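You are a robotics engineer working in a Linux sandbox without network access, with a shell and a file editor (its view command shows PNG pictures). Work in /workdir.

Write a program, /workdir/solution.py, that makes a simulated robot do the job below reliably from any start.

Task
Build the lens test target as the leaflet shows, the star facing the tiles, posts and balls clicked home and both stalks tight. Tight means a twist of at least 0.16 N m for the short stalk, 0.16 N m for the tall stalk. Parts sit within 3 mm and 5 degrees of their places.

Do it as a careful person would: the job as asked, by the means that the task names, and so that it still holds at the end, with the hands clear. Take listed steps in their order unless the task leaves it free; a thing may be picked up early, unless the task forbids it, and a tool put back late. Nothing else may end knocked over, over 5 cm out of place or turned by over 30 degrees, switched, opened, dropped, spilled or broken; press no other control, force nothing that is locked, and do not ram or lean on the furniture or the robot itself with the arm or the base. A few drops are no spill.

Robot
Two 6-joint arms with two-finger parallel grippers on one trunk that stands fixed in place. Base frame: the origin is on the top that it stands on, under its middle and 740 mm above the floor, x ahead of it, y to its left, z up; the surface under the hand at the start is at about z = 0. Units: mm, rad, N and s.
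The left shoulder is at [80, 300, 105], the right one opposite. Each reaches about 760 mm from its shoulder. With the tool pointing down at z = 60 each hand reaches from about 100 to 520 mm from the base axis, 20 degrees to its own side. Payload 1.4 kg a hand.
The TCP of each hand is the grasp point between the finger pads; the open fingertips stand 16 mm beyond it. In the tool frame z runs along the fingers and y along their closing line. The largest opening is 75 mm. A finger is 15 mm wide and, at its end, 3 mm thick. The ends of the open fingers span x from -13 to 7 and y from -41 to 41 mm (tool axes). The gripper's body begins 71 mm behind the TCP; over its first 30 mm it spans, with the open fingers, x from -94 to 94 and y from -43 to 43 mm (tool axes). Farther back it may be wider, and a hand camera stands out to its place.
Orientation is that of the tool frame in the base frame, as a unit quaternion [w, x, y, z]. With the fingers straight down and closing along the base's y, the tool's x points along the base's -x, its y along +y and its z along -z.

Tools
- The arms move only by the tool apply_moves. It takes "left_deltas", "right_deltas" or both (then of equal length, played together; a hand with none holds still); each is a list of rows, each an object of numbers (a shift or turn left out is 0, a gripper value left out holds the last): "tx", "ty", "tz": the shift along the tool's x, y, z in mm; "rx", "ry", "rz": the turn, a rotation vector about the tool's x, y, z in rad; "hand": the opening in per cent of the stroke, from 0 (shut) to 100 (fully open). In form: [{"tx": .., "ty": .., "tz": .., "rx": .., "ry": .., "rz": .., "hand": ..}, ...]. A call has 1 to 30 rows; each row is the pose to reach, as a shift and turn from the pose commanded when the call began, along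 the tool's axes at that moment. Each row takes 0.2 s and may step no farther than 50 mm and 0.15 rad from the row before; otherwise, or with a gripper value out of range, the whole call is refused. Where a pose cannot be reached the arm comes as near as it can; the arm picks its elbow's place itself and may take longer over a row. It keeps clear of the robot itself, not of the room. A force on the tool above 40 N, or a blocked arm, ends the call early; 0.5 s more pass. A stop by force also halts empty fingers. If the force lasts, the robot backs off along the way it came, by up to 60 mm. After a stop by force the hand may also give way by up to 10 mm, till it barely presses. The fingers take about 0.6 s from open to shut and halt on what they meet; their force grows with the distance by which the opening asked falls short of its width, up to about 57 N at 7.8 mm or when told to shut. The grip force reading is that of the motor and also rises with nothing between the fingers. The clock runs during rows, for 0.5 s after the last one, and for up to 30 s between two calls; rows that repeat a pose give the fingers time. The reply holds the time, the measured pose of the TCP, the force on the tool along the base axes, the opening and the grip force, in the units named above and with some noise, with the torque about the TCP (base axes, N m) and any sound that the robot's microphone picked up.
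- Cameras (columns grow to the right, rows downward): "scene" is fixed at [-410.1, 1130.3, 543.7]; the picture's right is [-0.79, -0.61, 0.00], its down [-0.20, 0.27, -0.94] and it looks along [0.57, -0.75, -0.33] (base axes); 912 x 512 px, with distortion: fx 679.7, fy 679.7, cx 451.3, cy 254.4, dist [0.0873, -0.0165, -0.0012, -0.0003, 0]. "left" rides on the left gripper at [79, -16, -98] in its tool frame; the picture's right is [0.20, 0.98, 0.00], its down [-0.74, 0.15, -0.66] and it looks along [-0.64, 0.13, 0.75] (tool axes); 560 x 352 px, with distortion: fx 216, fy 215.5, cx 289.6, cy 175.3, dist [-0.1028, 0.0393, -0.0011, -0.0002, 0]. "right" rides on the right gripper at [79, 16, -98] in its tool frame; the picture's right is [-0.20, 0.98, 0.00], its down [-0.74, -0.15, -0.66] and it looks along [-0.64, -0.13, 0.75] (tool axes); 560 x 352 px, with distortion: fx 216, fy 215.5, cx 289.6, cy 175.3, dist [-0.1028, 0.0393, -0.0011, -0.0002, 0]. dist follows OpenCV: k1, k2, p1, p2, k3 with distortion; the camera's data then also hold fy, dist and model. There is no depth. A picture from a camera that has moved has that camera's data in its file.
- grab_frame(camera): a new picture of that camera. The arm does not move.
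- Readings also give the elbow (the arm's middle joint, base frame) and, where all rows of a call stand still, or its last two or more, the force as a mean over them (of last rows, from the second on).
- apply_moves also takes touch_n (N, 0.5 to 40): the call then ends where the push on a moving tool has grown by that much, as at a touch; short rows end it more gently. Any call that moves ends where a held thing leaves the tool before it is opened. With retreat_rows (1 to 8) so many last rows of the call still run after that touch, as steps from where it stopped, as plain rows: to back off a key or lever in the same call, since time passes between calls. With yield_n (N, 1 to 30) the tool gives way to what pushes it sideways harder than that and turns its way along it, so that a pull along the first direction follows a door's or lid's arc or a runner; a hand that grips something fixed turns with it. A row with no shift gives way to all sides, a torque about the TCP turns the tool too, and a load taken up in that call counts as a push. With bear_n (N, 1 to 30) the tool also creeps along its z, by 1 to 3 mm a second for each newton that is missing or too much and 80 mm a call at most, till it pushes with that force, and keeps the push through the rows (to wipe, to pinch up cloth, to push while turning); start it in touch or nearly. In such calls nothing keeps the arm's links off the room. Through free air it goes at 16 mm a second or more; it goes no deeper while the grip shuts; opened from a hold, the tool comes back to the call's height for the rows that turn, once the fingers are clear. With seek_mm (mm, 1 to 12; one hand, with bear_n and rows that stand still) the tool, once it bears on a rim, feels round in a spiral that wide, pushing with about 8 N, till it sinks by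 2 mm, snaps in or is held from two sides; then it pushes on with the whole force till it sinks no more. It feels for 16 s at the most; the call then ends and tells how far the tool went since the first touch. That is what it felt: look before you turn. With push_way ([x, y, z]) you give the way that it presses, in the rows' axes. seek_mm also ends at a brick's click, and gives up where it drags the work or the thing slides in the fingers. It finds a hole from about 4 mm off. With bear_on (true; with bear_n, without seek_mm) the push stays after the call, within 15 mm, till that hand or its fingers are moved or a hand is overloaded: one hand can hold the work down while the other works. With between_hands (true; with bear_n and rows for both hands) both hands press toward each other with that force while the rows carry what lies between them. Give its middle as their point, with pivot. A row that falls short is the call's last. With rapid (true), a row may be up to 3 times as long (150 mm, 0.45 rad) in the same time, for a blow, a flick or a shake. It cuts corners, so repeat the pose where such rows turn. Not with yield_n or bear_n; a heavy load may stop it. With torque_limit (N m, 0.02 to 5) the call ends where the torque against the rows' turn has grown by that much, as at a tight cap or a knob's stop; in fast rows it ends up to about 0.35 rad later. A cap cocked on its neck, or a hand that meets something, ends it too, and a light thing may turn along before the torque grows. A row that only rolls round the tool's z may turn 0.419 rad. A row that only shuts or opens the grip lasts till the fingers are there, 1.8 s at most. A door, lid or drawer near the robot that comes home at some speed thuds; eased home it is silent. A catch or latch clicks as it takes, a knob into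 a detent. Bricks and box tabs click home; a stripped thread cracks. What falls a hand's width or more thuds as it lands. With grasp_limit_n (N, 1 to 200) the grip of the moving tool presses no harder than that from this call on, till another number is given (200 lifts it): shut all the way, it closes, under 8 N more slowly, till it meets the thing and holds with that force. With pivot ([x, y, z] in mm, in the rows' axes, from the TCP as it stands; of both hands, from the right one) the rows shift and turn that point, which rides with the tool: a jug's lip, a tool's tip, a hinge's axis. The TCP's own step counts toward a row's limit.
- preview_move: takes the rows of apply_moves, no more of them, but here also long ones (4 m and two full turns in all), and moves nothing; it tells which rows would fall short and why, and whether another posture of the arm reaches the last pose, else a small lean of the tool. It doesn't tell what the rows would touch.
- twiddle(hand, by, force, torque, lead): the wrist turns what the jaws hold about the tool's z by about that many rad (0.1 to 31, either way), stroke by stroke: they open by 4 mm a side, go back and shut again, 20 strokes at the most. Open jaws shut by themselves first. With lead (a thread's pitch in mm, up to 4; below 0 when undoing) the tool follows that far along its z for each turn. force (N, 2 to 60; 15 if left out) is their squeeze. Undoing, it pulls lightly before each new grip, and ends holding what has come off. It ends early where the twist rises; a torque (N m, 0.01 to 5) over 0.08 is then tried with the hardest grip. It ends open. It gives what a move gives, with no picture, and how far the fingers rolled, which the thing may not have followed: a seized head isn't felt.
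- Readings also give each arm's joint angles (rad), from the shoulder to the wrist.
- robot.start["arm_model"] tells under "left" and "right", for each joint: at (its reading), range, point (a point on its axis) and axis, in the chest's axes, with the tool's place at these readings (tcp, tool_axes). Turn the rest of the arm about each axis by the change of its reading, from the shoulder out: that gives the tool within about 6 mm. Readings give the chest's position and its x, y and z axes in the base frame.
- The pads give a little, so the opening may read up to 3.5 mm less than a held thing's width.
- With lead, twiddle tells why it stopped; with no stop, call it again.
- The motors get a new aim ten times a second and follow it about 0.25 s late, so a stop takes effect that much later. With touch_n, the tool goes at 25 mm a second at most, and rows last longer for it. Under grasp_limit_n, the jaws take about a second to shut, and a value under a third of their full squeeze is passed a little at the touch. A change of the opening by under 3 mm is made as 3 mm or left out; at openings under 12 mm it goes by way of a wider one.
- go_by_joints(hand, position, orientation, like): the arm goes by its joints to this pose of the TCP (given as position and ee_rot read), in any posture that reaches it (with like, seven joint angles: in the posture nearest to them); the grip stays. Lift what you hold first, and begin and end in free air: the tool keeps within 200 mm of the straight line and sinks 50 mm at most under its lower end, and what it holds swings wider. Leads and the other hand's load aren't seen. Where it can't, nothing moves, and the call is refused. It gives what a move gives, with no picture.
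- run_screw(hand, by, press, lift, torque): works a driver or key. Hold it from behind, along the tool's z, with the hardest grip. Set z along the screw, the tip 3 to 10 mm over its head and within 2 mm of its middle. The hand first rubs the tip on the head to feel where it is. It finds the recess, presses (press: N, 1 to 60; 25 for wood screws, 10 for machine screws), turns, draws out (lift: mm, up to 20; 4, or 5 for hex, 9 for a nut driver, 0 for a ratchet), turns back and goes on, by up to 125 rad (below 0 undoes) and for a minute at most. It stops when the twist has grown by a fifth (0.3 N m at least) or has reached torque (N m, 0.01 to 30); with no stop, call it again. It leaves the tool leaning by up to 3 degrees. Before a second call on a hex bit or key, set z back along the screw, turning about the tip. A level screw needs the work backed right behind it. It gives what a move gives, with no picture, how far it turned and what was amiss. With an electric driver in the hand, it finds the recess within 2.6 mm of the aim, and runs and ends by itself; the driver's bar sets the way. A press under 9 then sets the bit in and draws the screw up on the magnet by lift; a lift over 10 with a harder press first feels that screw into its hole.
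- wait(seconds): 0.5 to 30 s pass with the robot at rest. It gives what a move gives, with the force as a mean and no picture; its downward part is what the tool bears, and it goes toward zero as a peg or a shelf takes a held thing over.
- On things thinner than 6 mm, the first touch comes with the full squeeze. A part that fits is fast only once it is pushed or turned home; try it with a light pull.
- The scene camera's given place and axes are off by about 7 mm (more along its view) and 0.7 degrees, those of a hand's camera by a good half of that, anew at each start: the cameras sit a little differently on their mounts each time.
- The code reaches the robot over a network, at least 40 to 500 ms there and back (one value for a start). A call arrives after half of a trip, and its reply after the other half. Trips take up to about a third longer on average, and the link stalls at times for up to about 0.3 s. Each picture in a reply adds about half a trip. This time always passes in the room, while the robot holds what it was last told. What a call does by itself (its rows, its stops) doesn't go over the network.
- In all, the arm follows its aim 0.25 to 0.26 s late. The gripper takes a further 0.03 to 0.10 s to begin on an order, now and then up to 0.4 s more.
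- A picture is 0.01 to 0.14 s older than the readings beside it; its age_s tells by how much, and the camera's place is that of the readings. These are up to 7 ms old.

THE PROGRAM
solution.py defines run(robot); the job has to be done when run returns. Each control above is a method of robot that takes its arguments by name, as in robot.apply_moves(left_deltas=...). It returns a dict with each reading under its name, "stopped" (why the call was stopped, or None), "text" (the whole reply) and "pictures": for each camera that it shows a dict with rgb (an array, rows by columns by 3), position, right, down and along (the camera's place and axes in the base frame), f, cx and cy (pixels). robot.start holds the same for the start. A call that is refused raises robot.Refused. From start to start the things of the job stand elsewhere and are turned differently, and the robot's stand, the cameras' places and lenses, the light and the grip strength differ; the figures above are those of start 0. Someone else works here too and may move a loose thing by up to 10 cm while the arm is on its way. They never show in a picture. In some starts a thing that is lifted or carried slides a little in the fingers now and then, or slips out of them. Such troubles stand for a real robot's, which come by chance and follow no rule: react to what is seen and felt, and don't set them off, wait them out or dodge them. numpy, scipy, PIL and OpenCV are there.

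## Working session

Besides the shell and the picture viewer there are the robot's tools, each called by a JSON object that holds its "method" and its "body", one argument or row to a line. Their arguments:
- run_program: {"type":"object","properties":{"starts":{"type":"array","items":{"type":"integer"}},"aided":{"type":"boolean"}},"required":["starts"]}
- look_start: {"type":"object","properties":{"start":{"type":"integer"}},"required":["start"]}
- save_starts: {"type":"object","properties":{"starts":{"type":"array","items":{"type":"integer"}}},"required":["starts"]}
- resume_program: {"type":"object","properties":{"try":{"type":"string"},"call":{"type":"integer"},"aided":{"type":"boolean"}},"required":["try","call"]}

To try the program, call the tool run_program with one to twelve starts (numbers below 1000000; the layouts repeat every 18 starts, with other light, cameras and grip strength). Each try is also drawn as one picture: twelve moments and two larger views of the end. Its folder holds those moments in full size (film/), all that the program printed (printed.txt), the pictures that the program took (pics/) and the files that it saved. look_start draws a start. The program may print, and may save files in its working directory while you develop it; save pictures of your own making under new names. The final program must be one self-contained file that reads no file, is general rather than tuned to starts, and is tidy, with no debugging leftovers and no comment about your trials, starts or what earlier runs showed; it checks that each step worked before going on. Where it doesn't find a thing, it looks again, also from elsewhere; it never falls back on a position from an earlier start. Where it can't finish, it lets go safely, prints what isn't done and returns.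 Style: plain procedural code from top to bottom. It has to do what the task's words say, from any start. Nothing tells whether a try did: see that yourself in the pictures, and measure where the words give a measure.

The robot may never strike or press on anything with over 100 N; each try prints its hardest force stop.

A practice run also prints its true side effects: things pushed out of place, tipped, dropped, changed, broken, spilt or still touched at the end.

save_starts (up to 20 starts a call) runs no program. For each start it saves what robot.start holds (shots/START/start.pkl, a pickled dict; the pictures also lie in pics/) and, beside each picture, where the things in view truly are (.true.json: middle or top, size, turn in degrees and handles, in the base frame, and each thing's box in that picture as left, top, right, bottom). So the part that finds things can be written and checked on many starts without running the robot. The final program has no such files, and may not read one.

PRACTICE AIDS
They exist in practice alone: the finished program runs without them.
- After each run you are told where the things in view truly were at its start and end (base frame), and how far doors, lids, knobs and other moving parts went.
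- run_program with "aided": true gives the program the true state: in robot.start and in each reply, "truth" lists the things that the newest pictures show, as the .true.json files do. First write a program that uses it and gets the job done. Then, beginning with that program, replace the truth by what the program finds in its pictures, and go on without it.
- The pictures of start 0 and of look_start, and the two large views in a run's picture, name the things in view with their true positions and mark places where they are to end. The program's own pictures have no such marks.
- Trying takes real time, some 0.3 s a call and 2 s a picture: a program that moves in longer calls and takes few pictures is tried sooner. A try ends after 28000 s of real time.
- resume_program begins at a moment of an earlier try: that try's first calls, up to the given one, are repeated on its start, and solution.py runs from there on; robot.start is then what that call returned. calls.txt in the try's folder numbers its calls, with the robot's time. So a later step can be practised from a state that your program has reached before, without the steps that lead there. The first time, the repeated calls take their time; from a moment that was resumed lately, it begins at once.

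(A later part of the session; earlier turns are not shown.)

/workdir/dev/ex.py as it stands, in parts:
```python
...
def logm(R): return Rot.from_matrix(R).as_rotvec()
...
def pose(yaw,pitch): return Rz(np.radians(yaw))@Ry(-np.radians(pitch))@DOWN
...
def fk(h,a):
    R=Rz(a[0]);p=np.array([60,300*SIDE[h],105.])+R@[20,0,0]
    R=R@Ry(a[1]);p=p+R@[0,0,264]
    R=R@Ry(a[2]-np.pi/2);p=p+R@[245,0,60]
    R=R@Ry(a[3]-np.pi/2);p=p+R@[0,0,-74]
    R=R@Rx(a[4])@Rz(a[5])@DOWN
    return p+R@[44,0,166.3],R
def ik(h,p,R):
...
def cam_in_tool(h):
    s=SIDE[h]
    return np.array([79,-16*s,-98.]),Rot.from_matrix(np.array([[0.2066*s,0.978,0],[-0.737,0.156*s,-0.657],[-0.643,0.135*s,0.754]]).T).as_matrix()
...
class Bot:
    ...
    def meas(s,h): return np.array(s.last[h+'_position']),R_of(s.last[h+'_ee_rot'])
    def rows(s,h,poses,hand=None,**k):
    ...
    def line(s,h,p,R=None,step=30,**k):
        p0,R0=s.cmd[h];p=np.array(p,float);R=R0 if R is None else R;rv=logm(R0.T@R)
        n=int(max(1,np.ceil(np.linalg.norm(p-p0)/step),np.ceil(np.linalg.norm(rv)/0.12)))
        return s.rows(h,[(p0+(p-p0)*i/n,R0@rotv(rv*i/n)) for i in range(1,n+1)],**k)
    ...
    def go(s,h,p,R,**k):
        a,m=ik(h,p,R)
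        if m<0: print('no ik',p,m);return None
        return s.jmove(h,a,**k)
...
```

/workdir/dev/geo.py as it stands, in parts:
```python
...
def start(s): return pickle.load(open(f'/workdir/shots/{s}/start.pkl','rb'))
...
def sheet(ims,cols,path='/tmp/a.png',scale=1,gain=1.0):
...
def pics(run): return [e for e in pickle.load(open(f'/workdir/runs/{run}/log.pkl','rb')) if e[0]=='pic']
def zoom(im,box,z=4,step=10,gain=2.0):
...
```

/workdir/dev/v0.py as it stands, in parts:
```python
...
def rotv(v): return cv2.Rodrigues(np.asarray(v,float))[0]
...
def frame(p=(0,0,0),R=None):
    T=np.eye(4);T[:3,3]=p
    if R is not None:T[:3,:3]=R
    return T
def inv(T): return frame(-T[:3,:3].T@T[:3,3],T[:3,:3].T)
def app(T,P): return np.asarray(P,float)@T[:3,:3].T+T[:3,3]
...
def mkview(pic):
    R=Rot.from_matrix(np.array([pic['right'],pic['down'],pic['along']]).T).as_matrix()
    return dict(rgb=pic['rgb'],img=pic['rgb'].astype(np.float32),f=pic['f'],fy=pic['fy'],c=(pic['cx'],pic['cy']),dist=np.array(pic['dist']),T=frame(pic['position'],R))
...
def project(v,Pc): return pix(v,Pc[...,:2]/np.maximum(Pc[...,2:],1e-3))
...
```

```bash
cd /workdir/dev; cat > fing0.py <<'E'
from v0 import *; from ex import cam_in_tool; from geo import *
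from scipy.optimize import least_squares
P=pics('005_start2');v=mkview(P[0][3]);v['f'],v['fy'],v['c']=215.15,214.6,(289.6,174.65)
C0=frame(*cam_in_tool('right'))
off=[(0,0),(950,0),(0,555)];W=[74.9,37.8,0]
obs={'Atip':[(279,84),(1298,71),(424,614)],'Aknee':[(98,325),(1133,328),(291,888)],'Acorner':[(36,455),(1091,446),(268,1003)],'Btip':[(590,31),(1464,44),(432,613)],'Bknee':[(872,275),(1688,290),(594,860)],'Bcorner':[(905,325),(1710,341),(607,915)],
'Acar':[(415,398),(1497,386),(700,923)],'Acar2':[(210,432),(1284,427),(487,968)],'Acar3':[(207,503),(1285,490),(490,1037)],'Atri':[(182,348),(1238,340),None],'Btri':[(719,294),(1536,302),None],'Binner':[(750,345),(1560,358),None],'Blow':[(798,447),(1675,432),None],'Aknee1':[(235,172),(1263,160),(400,682)],'Bknee1':[(655,100),(1508,120),(463,688)],'Ashould':[(298,120),(1313,108),None],'Aback':[(152,503),None,(290,1023)]}
def res(x):
    T=inv(frame(C0[:3,3]+[0,x[0],5],rotv([0,0,x[1]])@C0[:3,:3]));r=[];X=x[2:].reshape(-1,3)
    for p,(k,o) in zip(X,obs.items()):
        for q,of,w in zip(o,off,W):
            if q: r+=list(project(v,app(T,p+[0,(w/2 if k[0]=='B' else -w/2),0]))-((np.array(q)-of)/2.5+[119.5,129.5]))
    return np.r_[r,5*(X[0,1]+X[3,1])]
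f=least_squares(res,np.r_[0,0,np.tile([-10,0,-20],len(obs))]);print(f.x[:2],np.degrees(f.x[1]),np.abs(f.fun).max())
for k,p in zip(obs,f.x[2:].reshape(-1,3)):print(k,p)
E
python3 fing0.py; python3 -c "
from geo import *
a=start(13)['pictures']['scene']['rgb'];b=start(9)['pictures']['scene']['rgb'];c=start(16)['pictures']['scene']['rgb'];d=start(2)['pictures']['scene']['rgb']
sheet([zoom(a,(130,40,420,330),2.5,0),zoom(b,(450,110,740,400),2.5,0),zoom(d,(10,110,300,400),2.5,0)],3)"
```

```text
[-0.88  0.01] 0.3292300343309 6.260073808511436
Atip [ 5.59 -1.18 13.39]
Aknee [  2.31 -24.78 -49.96]
Acorner [  5.95 -22.6  -70.25]
Btip [ 5.67  1.18 12.59]
Bknee [  6.53  23.9  -55.74]
Bcorner [  5.64  24.04 -62.8 ]
Acar [  5.2   34.86 -65.05]
Acar2 [  9.24   7.5  -69.34]
Acar3 [  4.9    6.83 -76.03]
Atri [  5.37  -3.69 -54.93]
Btri [  5.11   3.88 -54.52]
Binner [  3.24   5.58 -61.8 ]
Blow [-94.09  42.81 -48.22]
Aknee1 [  5.8   -5.74 -14.15]
Bknee1 [  6.23   6.91 -15.49]
Ashould [-8.55 -1.89 15.66]
Aback [-57.18 -47.13 -59.4 ]
```

View /tmp/a.png

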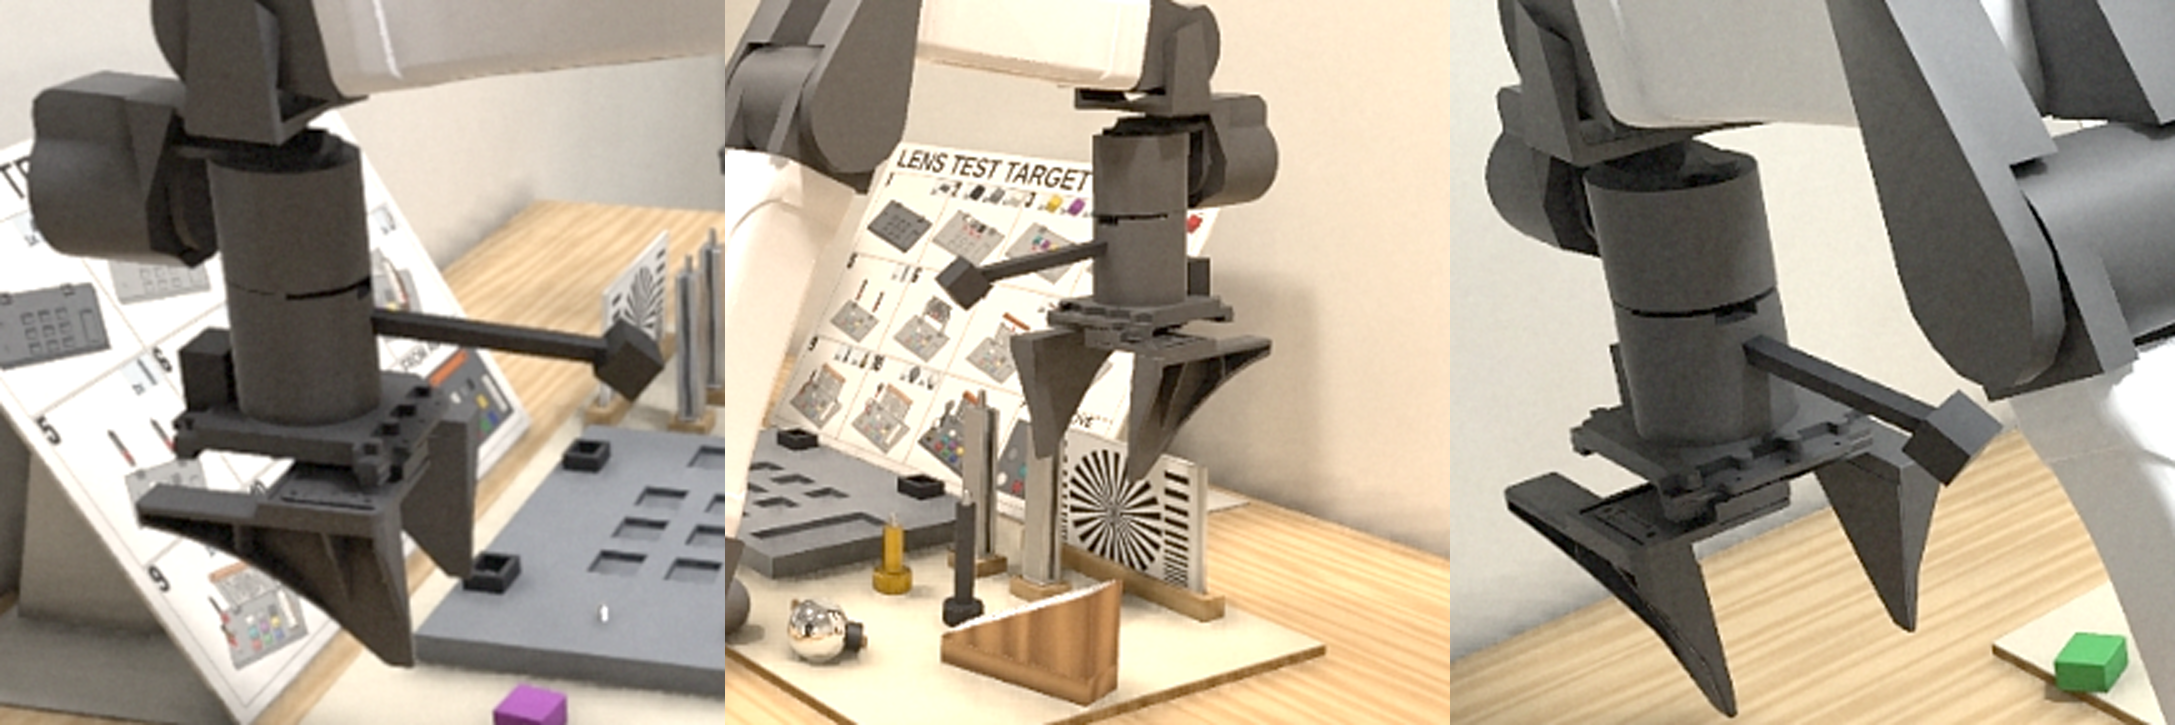

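```bash
cd /workdir && cat > solution.py <<'E'
import sys; sys.path.insert(0,'/workdir/dev')
from ex import *
def run(robot):
    b=Bot(robot);h='left';out=open('out.txt','w')
    def pr(*a): print(*a,file=out)
    def err(T=None):
        p,R=b.meas(h);T=T or b.cmd[h];return np.r_[p-T[0],np.degrees(logm(R@T[1].T))]
    p0=np.array([300,250,70.]);R0=pose(0,10)
    b.go(h,p0,R0);pr('arrive',err())
    b.last=robot.wait(seconds=1);pr('wait',err())
    b.last=robot.wait(seconds=3);pr('wait',err())
    for ax in range(3):
        for s in (1,1,1,1,1,-1,-1,-1,-1,-1,-1,-1,-1,1,1,1):
            b.line(h,b.cmd[h][0]+np.eye(3)[ax]*s*0.7);pr(ax,(b.cmd[h][0]-p0)[ax].round(1),err((p0,R0)),b.last[h+'_force'])
    rng=np.random.default_rng(0)
    for mode in ('iter','dither'):
      for k in range(4):
        T=(p0+rng.uniform(-25,25,3),pose(rng.uniform(-30,30),rng.uniform(5,30)));aT=ik(h,*T)[0]
        b.go(h,*T);pr(mode,'arrive',err(T),np.degrees(ik(h,*b.meas(h))[0]-aT))
        for it in range(4):
            a=ik(h,*b.cmd[h])[0];e=aT-ik(h,*b.meas(h))[0]
            if mode=='iter': b.rows(h,[fk(h,a+e)])
            else:
                if it>0: a=a+e
                amp=np.array([.012,.008,.008,.02,.02,.02])
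                b.rows(h,[fk(h,a+amp*s) for s in (1,-.8,.6,-.45,.3,-.2,0)])
            pr('   ',err(T),np.degrees(ik(h,*b.meas(h))[0]-aT))
    b.go(h,[290,215,50],pose(0,0));b.rows(h,[b.cmd[h]]*3,hand=0)
    for tn in (3,6,12):
        b.line(h,[290,215,45],pose(0,0));pr('before',b.meas(h)[0],b.last[h+'_force'])
        r=b.line(h,[290,215,10],step=2,touch_n=tn);pr(tn,b.meas(h)[0],r[h+'_force'],r['stopped'],r['clock'])
        b.last=robot.wait(seconds=1);pr('wait',b.meas(h)[0],b.last[h+'_force'])
    b.line(h,[290,215,45],pose(0,0))
    for z in range(38,14,-2):
        r=b.line(h,[290,215,z]);pr(z,err(),r[h+'_force'],r[h+'_moment'],r['stopped'])
        if r['stopped']: break
    b.line(h,[290,215,45],pose(0,0))
    r=b.rows(h,[b.cmd[h]]*12,bear_n=15);pr(r['text'])
    r=b.rows(h,[b.cmd[h]]*3);pr(r['text'])
    b.line(h,b.cmd[h][0]+[0,0,40]);pr(err())
    r=robot.preview_move(left_deltas=[{'tz':-20},{'tz':-200}]);pr(r)
    out.close()
E
```

```text
(no output)
```

{"method": "run_program", "body": {
  "starts": [3]
}}

```text
start 3: the program ran to its end; ended at 136 s after 115 calls; force stops 1, the hardest at 43 N; side effects: none; picture: runs/006_start3/film.png
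truly, at the start (base frame, mm): target base middle [380.0, 130.0, 24.0], turned -90.0 degrees; white tile middle [494.0, 440.0, 17.0], turned 69.0 degrees; grey tile middle [240.0, 445.0, 17.0], turned -98.0 degrees; black tile middle [403.0, 453.0, 17.0], turned 167.0 degrees; teal tile middle [481.0, 514.0, 17.0], turned -101.0 degrees; purple tile middle [378.0, 337.0, 17.0], turned 79.0 degrees; yellow tile middle [127.0, 403.0, 9.0], turned -90.0 degrees; red tile middle [329.0, 335.0, 17.0], turned 101.0 degrees; green tile middle [274.0, 337.0, 17.0], turned 164.0 degrees; blue tile middle [414.0, 514.0, 17.0], turned -116.0 degrees; star chart middle [482.0, -140.0, 59.0], turned -90.0 degrees; orange rail middle [179.0, 152.0, 12.0], turned -60.0 degrees; focus ramp middle [350.0, -277.0, 42.0], turned 69.0 degrees; grooved post middle [420.0, -70.0, 74.0], turned -90.0 degrees; grooved post middle [420.0, -135.0, 74.0], turned -90.0 degrees; short stalk middle [345.0, -70.0, 35.0], turned -90.0 degrees
truly, at the end (base frame, mm): target base middle [380.0, 130.0, 24.0], turned -90.0 degrees; white tile middle [494.0, 440.0, 17.0], turned 69.0 degrees; grey tile middle [240.0, 445.0, 17.0], turned -98.0 degrees; black tile middle [403.0, 453.0, 17.0], turned 167.0 degrees; teal tile middle [481.0, 514.0, 17.0], turned -101.0 degrees; purple tile middle [378.0, 337.0, 17.0], turned 79.0 degrees; yellow tile middle [127.0, 403.0, 9.0], turned -90.0 degrees; red tile middle [329.0, 335.0, 17.0], turned 101.0 degrees; green tile middle [274.0, 337.0, 17.0], turned 164.0 degrees; blue tile middle [414.0, 514.0, 17.0], turned -116.0 degrees; star chart middle [482.0, -140.0, 59.0], turned -90.0 degrees; orange rail middle [178.0, 152.0, 12.0], turned -60.0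 degrees; focus ramp middle [350.0, -277.0, 42.0], turned 69.0 degrees; grooved post middle [420.0, -70.0, 74.0], turned -90.0 degrees; grooved post middle [420.0, -135.0, 74.0], turned -90.0 degrees; short stalk middle [345.0, -70.0, 35.0], turned -90.0 degrees
!! stopped in row 3 (left hand): the force on the tool changed by as much as was asked; the commanded pose now lies on the row's line, as far along as the tool got []
!! stopped in row 3 (left hand): the force on the tool changed by as much as was asked; the commanded pose now lies on the row's line, as far along as the tool got []
!! stopped in row 4 (left hand): the force on the tool changed by as much as was asked; the commanded pose now lies on the row's line, as far along as the tool got []
!! stopped in row 1 (left hand): the force on the tool passed its limit at 43 N (the readings are from after the stop); the commanded pose is now the measured one []
```

```bash
cd /workdir/runs; cat $(ls -d 0*|tail -1)/out.txt | grep -v '^right_\|^chest' | cut -c1-420
```

```text
arrive [-0.2  -0.   -0.3   0.02  0.13 -0.23]
wait [-0.3  -0.1  -0.3   0.02  0.13 -0.23]
wait [-0.4  -0.1  -0.4   0.02  0.13 -0.23]
0 0.7 [-0.4   0.   -0.4   0.02  0.13 -0.23] [0.4, 0.1, 0.6]
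0 1.4 [ 1.2   0.3   0.5   0.01  0.02 -0.11] [-1.9, 0.9, -1.7]
0 2.1 [ 1.3   0.3   0.4   0.01  0.02 -0.11] [-3.0, -0.1, -1.8]
0 2.8 [ 2.2  -0.4   0.    0.01  0.13 -0.11] [-2.5, 1.3, -1.1]
0 3.5 [ 2.2  -0.5   0.1   0.01  0.13 -0.11] [-3.4, 1.1, -1.0]
0 2.8 [2.6  0.2  0.2  0.   0.13 0.  ] [-1.2, -0.3, -0.5]
0 2.1 [ 2.4  -0.1   0.2   0.01  0.13 -0.11] [2.1, -0.7, 1.3]
0 1.4 [ 2.4  -0.1   0.2   0.01  0.13 -0.11] [1.9, -0.7, 0.5]
0 0.7 [ 1.5  -0.5   0.3   0.02  0.13 -0.23] [3.2, -0.3, 1.0]
0 -0.0 [ 0.3  -0.1   0.1   0.01  0.13 -0.11] [3.2, 0.0, 0.7]
0 -0.7 [ 0.2  -0.1   0.1   0.01  0.13 -0.11] [2.3, -0.4, 0.1]
0 -1.4 [-0.7  -0.5  -0.1   0.02  0.13 -0.23] [3.7, -0.2, 1.2]
0 -2.1 [-1.9   0.   -0.2   0.02  0.13 -0.23] [2.6, 0.5, -0.4]
0 -1.4 [-2.    0.1  -0.2   0.02  0.13 -0.23] [3.3, 0.1, 1.4]
0 -0.7 [-1.8   0.1  -0.3   0.01  0.13 -0.11] [-2.4, 1.5, -0.1]
0 -0.0 [-0.8   0.3  -0.2   0.01  0.13 -0.11] [-3.4, 0.0, -1.0]
1 0.7 [-0.7   0.3  -0.2   0.01  0.13 -0.11] [-3.1, 0.3, -0.9]
1 1.4 [-0.7   1.1   0.1  -0.01  0.13  0.11] [-0.6, -0.5, -2.0]
1 2.1 [-0.6   1.1   0.1  -0.01  0.13  0.11] [-0.6, -0.4, -2.2]
1 2.8 [-0.1   1.8  -0.2  -0.03  0.13  0.34] [-0.3, -1.1, 0.2]
1 3.5 [-0.5   2.4   0.   -0.03  0.13  0.34] [4.2, -1.4, 1.0]
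1 2.8 [-0.4   2.2  -0.1  -0.03  0.13  0.34] [-2.2, 1.7, -0.6]
1 2.1 [-0.7   1.2  -0.3   0.    0.13  0.  ] [0.2, 0.3, 0.2]
1 1.4 [-0.7   1.1  -0.3   0.    0.13  0.  ] [0.8, 0.0, 0.1]
1 0.7 [-0.4   0.4  -0.4   0.01  0.13 -0.11] [-2.9, 1.1, -0.4]
1 0.0 [-0.4  -0.2  -0.3   0.02  0.13 -0.23] [-2.9, 1.8, -1.7]
1 -0.7 [-0.3  -0.2  -0.2   0.02  0.13 -0.23] [-2.9, 2.2, -0.8]
1 -1.4 [-0.5  -0.9  -0.1   0.02  0.24 -0.23] [-3.0, 0.6, -0.9]
1 -2.1 [-0.5  -1.3  -0.5   0.02  0.24 -0.23] [-2.9, 1.6, -0.9]
1 -1.4 [-0.4  -1.3  -0.4   0.02  0.24 -0.23] [-2.5, 1.6, -1.3]
1 -0.7 [-0.4  -1.2  -0.4   0.02  0.13 -0.23] [-1.0, 0.4, 0.0]
1 0.0 [-0.4  -0.4   0.    0.    0.13  0.  ] [1.0, 0.1, 0.6]
2 0.7 [ 0.4  -0.6   0.3   0.    0.02  0.  ] [-2.1, -0.3, -1.9]
2 1.4 [ 1.1  -0.4   1.9  -0.12 -0.1   0.1 ] [-1.3, -0.3, -1.4]
2 2.1 [ 1.1  -0.4   1.9  -0.12 -0.1   0.1 ] [-0.7, -0.2, -1.2]
2 2.8 [ 1.   -0.5   2.5  -0.11 -0.1  -0.01] [2.6, -0.7, -0.4]
2 3.5 [ 0.1  -0.1   3.4   0.    0.02  0.  ] [0.8, 0.2, -1.4]
2 2.8 [0.   0.   3.1  0.   0.02 0.  ] [3.0, -0.7, 1.0]
2 2.1 [-0.4  -0.5   2.3   0.01  0.13 -0.11] [1.6, -0.9, 1.2]
2 1.4 [-0.1  -0.6   2.    0.01  0.13 -0.11] [0.4, -0.1, 1.6]
2 0.7 [-0.1  -0.6   1.9   0.01  0.13 -0.11] [0.1, 0.3, 0.8]
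2 -0.0 [-0.8  -0.7   0.5   0.01  0.13 -0.11] [0.6, 0.1, 0.5]
2 -0.7 [-0.9  -0.7   0.4   0.01  0.13 -0.11] [0.3, 0.0, 1.2]
2 -1.4 [-0.5  -0.7   0.2   0.01  0.13 -0.11] [-0.5, 0.4, 2.0]
2 -2.1 [-0.4  -1.   -1.3   0.01  0.13 -0.11] [0.0, 0.0, 1.3]
2 -1.4 [-0.4  -1.   -1.3   0.01  0.13 -0.11] [0.4, -0.3, 2.2]
2 -0.7 [-0.5  -1.2  -1.2   0.02  0.13 -0.23] [1.0, 0.6, 1.3]
2 -0.0 [-0.5  -0.3  -0.6   0.01  0.02 -0.11] [1.3, -0.6, 0.1]
iter arrive [-0.65  0.31  0.05  0.17  0.14  0.44] [-0.12 -0.05 -0.02  0.18  0.36  0.46]
    [-0.55  0.31 -0.35 -0.17  0.2  -0.12] [ 0.22  0.05  0.01  0.13 -0.33 -0.22]
    [-0.45 -1.09 -0.35  0.06  0.   -0.31] [-0.3   0.    0.08 -0.06  0.05 -0.03]
    [ 0.25  0.11 -0.25 -0.02 -0.09 -0.08] [ 0.05 -0.01  0.09 -0.16 -0.05 -0.12]
    [ 0.35  0.21 -0.15 -0.02 -0.09 -0.08] [ 0.08  0.    0.05 -0.13 -0.07 -0.15]
iter arrive [ 0.16 -1.13 -0.37 -0.11 -0.12 -0.28] [-0.16 -0.03  0.15 -0.26 -0.14 -0.07]
    [-0.04 -0.63 -0.27 -0.14 -0.12 -0.17] [-0.04 -0.11  0.18 -0.22 -0.16 -0.06]
    [-0.04  0.47  0.23  0.38 -0.1   0.08] [-0.19 -0.05  0.01  0.03  0.48  0.06]
    [ 0.06  0.97  0.23 -0.04  0.14  0.33] [ 0.24  0.09 -0.16  0.2  -0.02  0.11]
    [-0.44  0.17  0.23  0.02  0.14  0.11] [ 0.01  0.01 -0.1   0.24  0.03  0.09]
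iter arrive [ 0.91  0.26  0.03 -0.16 -0.24  0.33] [ 0.15 -0.08  0.12 -0.33 -0.01  0.21]
    [-0.59 -1.34  0.03  0.15  0.26 -0.  ] [-0.4   0.21 -0.23  0.28  0.22  0.34]
    [ 0.21  0.66  0.53  0.08  0.25 -0.27] [ 0.18  0.25 -0.38  0.43 -0.16 -0.42]
    [-1.29  0.46 -0.87 -0.01 -0.21 -0.38] [ 0.03 -0.46  0.59 -0.3  -0.12 -0.4 ]
    [ 0.51 -0.24 -0.07  0.06 -0.2  -0.11] [-0.09 -0.03  0.08 -0.22  0.09 -0.07]
iter arrive [ 1.52 -2.06  0.33 -0.08 -0.37 -0.38] [-0.44  0.03 -0.06 -0.35 -0.01  0.06]
    [-1.08  0.54  0.23  0.03  0.07 -0.03] [ 0.08 -0.21  0.09  0.19 -0.01 -0.12]
    [-0.58  1.54  0.03  0.1   0.19  0.44] [ 0.31  0.01 -0.03  0.22  0.1   0.11]
    [-0.08  0.04 -0.17 -0.06  0.32 -0.04] [ 0.08  0.29 -0.2   0.23 -0.13 -0.1 ]
    [ 0.22 -1.16 -0.07  0.06  0.07 -0.26] [-0.32  0.17 -0.11  0.02  0.07  0.05]
dither arrive [-0.22 -0.41 -0.33 -0.24  0.04 -0.37] [ 0.1  -0.07  0.13 -0.16 -0.38 -0.37]
    [-0.32  0.19  1.17  0.15  0.05  0.06] [-0.08 -0.02 -0.27  0.4   0.16  0.1 ]
    [ 0.08 -0.81 -1.53 -0.22 -0.2  -0.37] [-0.06 -0.15  0.49 -0.65 -0.23 -0.25]
    [0.68 0.09 1.27 0.02 0.18 0.03] [ 0.11  0.27 -0.5   0.39 -0.06 -0.07]
    [ 0.28  0.19 -1.03 -0.01  0.04  0.26] [ 0.07  0.14  0.13 -0.2   0.04  0.19]
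dither arrive [ 0.52 -0.06 -0.84  0.15  0.08  0.46] [-0.15  0.27 -0.01 -0.09  0.34  0.52]
    [-0.08  0.04 -0.34  0.01  0.07 -0.03] [ 0.01  0.05  0.03 -0.02 -0.01 -0.04]
    [ 1.12 -0.26  0.36 -0.1  -0.42  0.17] [-0.01 -0.14  0.09 -0.35  0.03  0.19]
    [-0.48 -0.46  0.06  0.03  0.32 -0.26] [-0.11  0.2  -0.2   0.3  -0.06 -0.14]
    [-0.28  1.34 -0.34  0.22 -0.14  0.23] [ 0.14 -0.2   0.24 -0.15  0.25  0.01]
dither arrive [-0.52  0.85  0.15 -0.13  0.29 -0.29] [ 0.31  0.04 -0.1   0.24 -0.36 -0.52]
    [ 0.68  0.35 -0.25 -0.15  0.16 -0.05] [ 0.25  0.25 -0.17  0.   -0.26 -0.24]
    [-0.32 -1.05  0.15  0.11 -0.15 -0.02] [-0.35 -0.13  0.09 -0.04  0.23  0.28]
    [-0.92  0.65 -0.85 -0.03  0.06 -0.03] [ 0.13 -0.14  0.32 -0.15 -0.09 -0.15]
    [ 1.08  0.65  0.95  0.17 -0.03  0.22] [ 0.08  0.16 -0.36  0.22  0.21  0.09]
dither arrive [-0.61 -0.39 -0.97  0.15 -0.04 -0.53] [-0.24 -0.1   0.31 -0.26  0.1  -0.32]
    [ 0.99 -0.59  0.23 -0.05  0.02  0.04] [-0.05  0.25 -0.26  0.03 -0.04  0.1 ]
    [-1.31  1.51 -0.37  0.1  -0.06 -0.06] [ 0.21 -0.4   0.41 -0.1   0.06 -0.29]
    [ 1.49 -1.69  1.43 -0.11 -0.11 -0.2 ] [-0.26  0.25 -0.52  0.15 -0.07  0.08]
    [-1.61  0.41 -1.97  0.11  0.16  0.43] [-0.03 -0.13  0.55 -0.17  0.16  0.44]
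before [289.8 215.6  46.5] [-0.6, 0.0, 1.4]
3 [290.  215.5  44.3] [0.1, -0.5, 0.4] stopped in row 3 (left hand): the force on the tool changed by as much as was asked; the commanded pose now lies on the row's line, as far along as the tool got 115.0
wait [290.  215.5  44.3] [1.0, -0.1, 0.8]
before [289.9 214.8  44.3] [-3.3, 1.5, -0.8]
6 [290.  215.   44.3] [0.1, 0.4, 1.0] stopped in row 3 (left hand): the force on the tool changed by as much as was asked; the commanded pose now lies on the row's line, as far along as the tool got 118.5
wait [290.  215.   44.3] [-0.3, -0.4, 0.5]
before [289.9 214.6  44.6] [-3.2, 2.1, -0.1]
12 [290.  214.4  44.2] [0.7, 0.9, 2.3] stopped in row 4 (left hand): the force on the tool changed by as much as was asked; the commanded pose now lies on the row's line, as far along as the tool got 122.2
wait [290.  214.4  44.2] [0.7, 1.1, 2.5]
38 [-0.2  -0.2   5.2  -0.   -0.11  0.  ] [4.7, -1.0, 17.2] [0.03, 0.07, 0.04] None
36 [-0.8  -0.3   6.6  -0.   -0.   -0.11] [3.8, 0.1, 22.5] [0.08, 0.06, 0.0] None
34 [-1.7   0.1   7.8   0.11  0.23 -0.11] [2.8, 0.5, 23.5] [0.08, -0.04, 0.0] None
32 [-2.8   0.3   8.2   0.11  0.34 -0.11] [3.5, -1.2, 28.4] [0.12, -0.02, -0.02] None
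30 [-3.    0.8   9.3   0.23  0.46 -0.11] [4.7, -1.4, 29.9] [0.08, -0.03, 0.02] None
28 [-3.2   0.5  10.9   0.23  0.57 -0.11] [5.8, -1.0, 33.6] [0.13, 0.0, -0.01] None
26 [0. 0. 0. 0. 0. 0.] [0.6, -0.6, 15.6] [0.09, 0.05, -0.03] stopped in row 1 (left hand): the force on the tool passed its limit at 43 N (the readings are from after the stop); the commanded pose is now the measured one
clock: 133.8
left_position: [288.4, 213.4, 43.2]
left_ee_rot: [-0.003, -0.002, 1.0, -0.005]
left_force: [3.5, -1.3, 16.0]
left_mean force: [3.43, -1.35, 15.91]
left_moment: [0.01, 0.02, 0.05]
left_width: 0.3
left_grip_force: 2.0
left_joint angles: [0.3, 0.108, 0.0, 2.044, 0.993, 1.559, 0.304]
left_elbow: [106.0, 285.9, 367.9]
left joints allow a turn about the tool's z of: [2.443, -1.745]
stops so far: 1, the hardest at 43 N
clock: 135.0
left_position: [288.4, 213.4, 43.2]
left_ee_rot: [-0.003, -0.002, 1.0, -0.005]
left_force: [3.3, -1.3, 15.7]
left_mean force: [3.27, -1.55, 15.98]
left_moment: [0.0, 0.04, 0.01]
left_width: 0.3
left_grip_force: 2.4
left_joint angles: [0.3, 0.108, 0.0, 2.044, 0.993, 1.559, 0.304]
left_elbow: [106.0, 285.9, 367.9]
left joints allow a turn about the tool's z of: [2.443, -1.745]
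stops so far: 1, the hardest at 43 N
[-2.1   0.3  -7.6   0.34  0.57  0.  ]
{'stopped': None, 'text': 'left hand would fall short: row 2 (row 2: joint 4 at its end (1 is at the shoulder); short by 102.0 mm and 0.0 rad; no clear posture reaches the last pose from here; it does with the tool turned by [0.0, -0.524, 0.0] rad about the base axes)', 'left hand would fall short': 'row 2 (row 2: joint 4 at its end (1 is at the shoulder); short by 102.0 mm and 0.0 rad; no clear posture reaches the l
```

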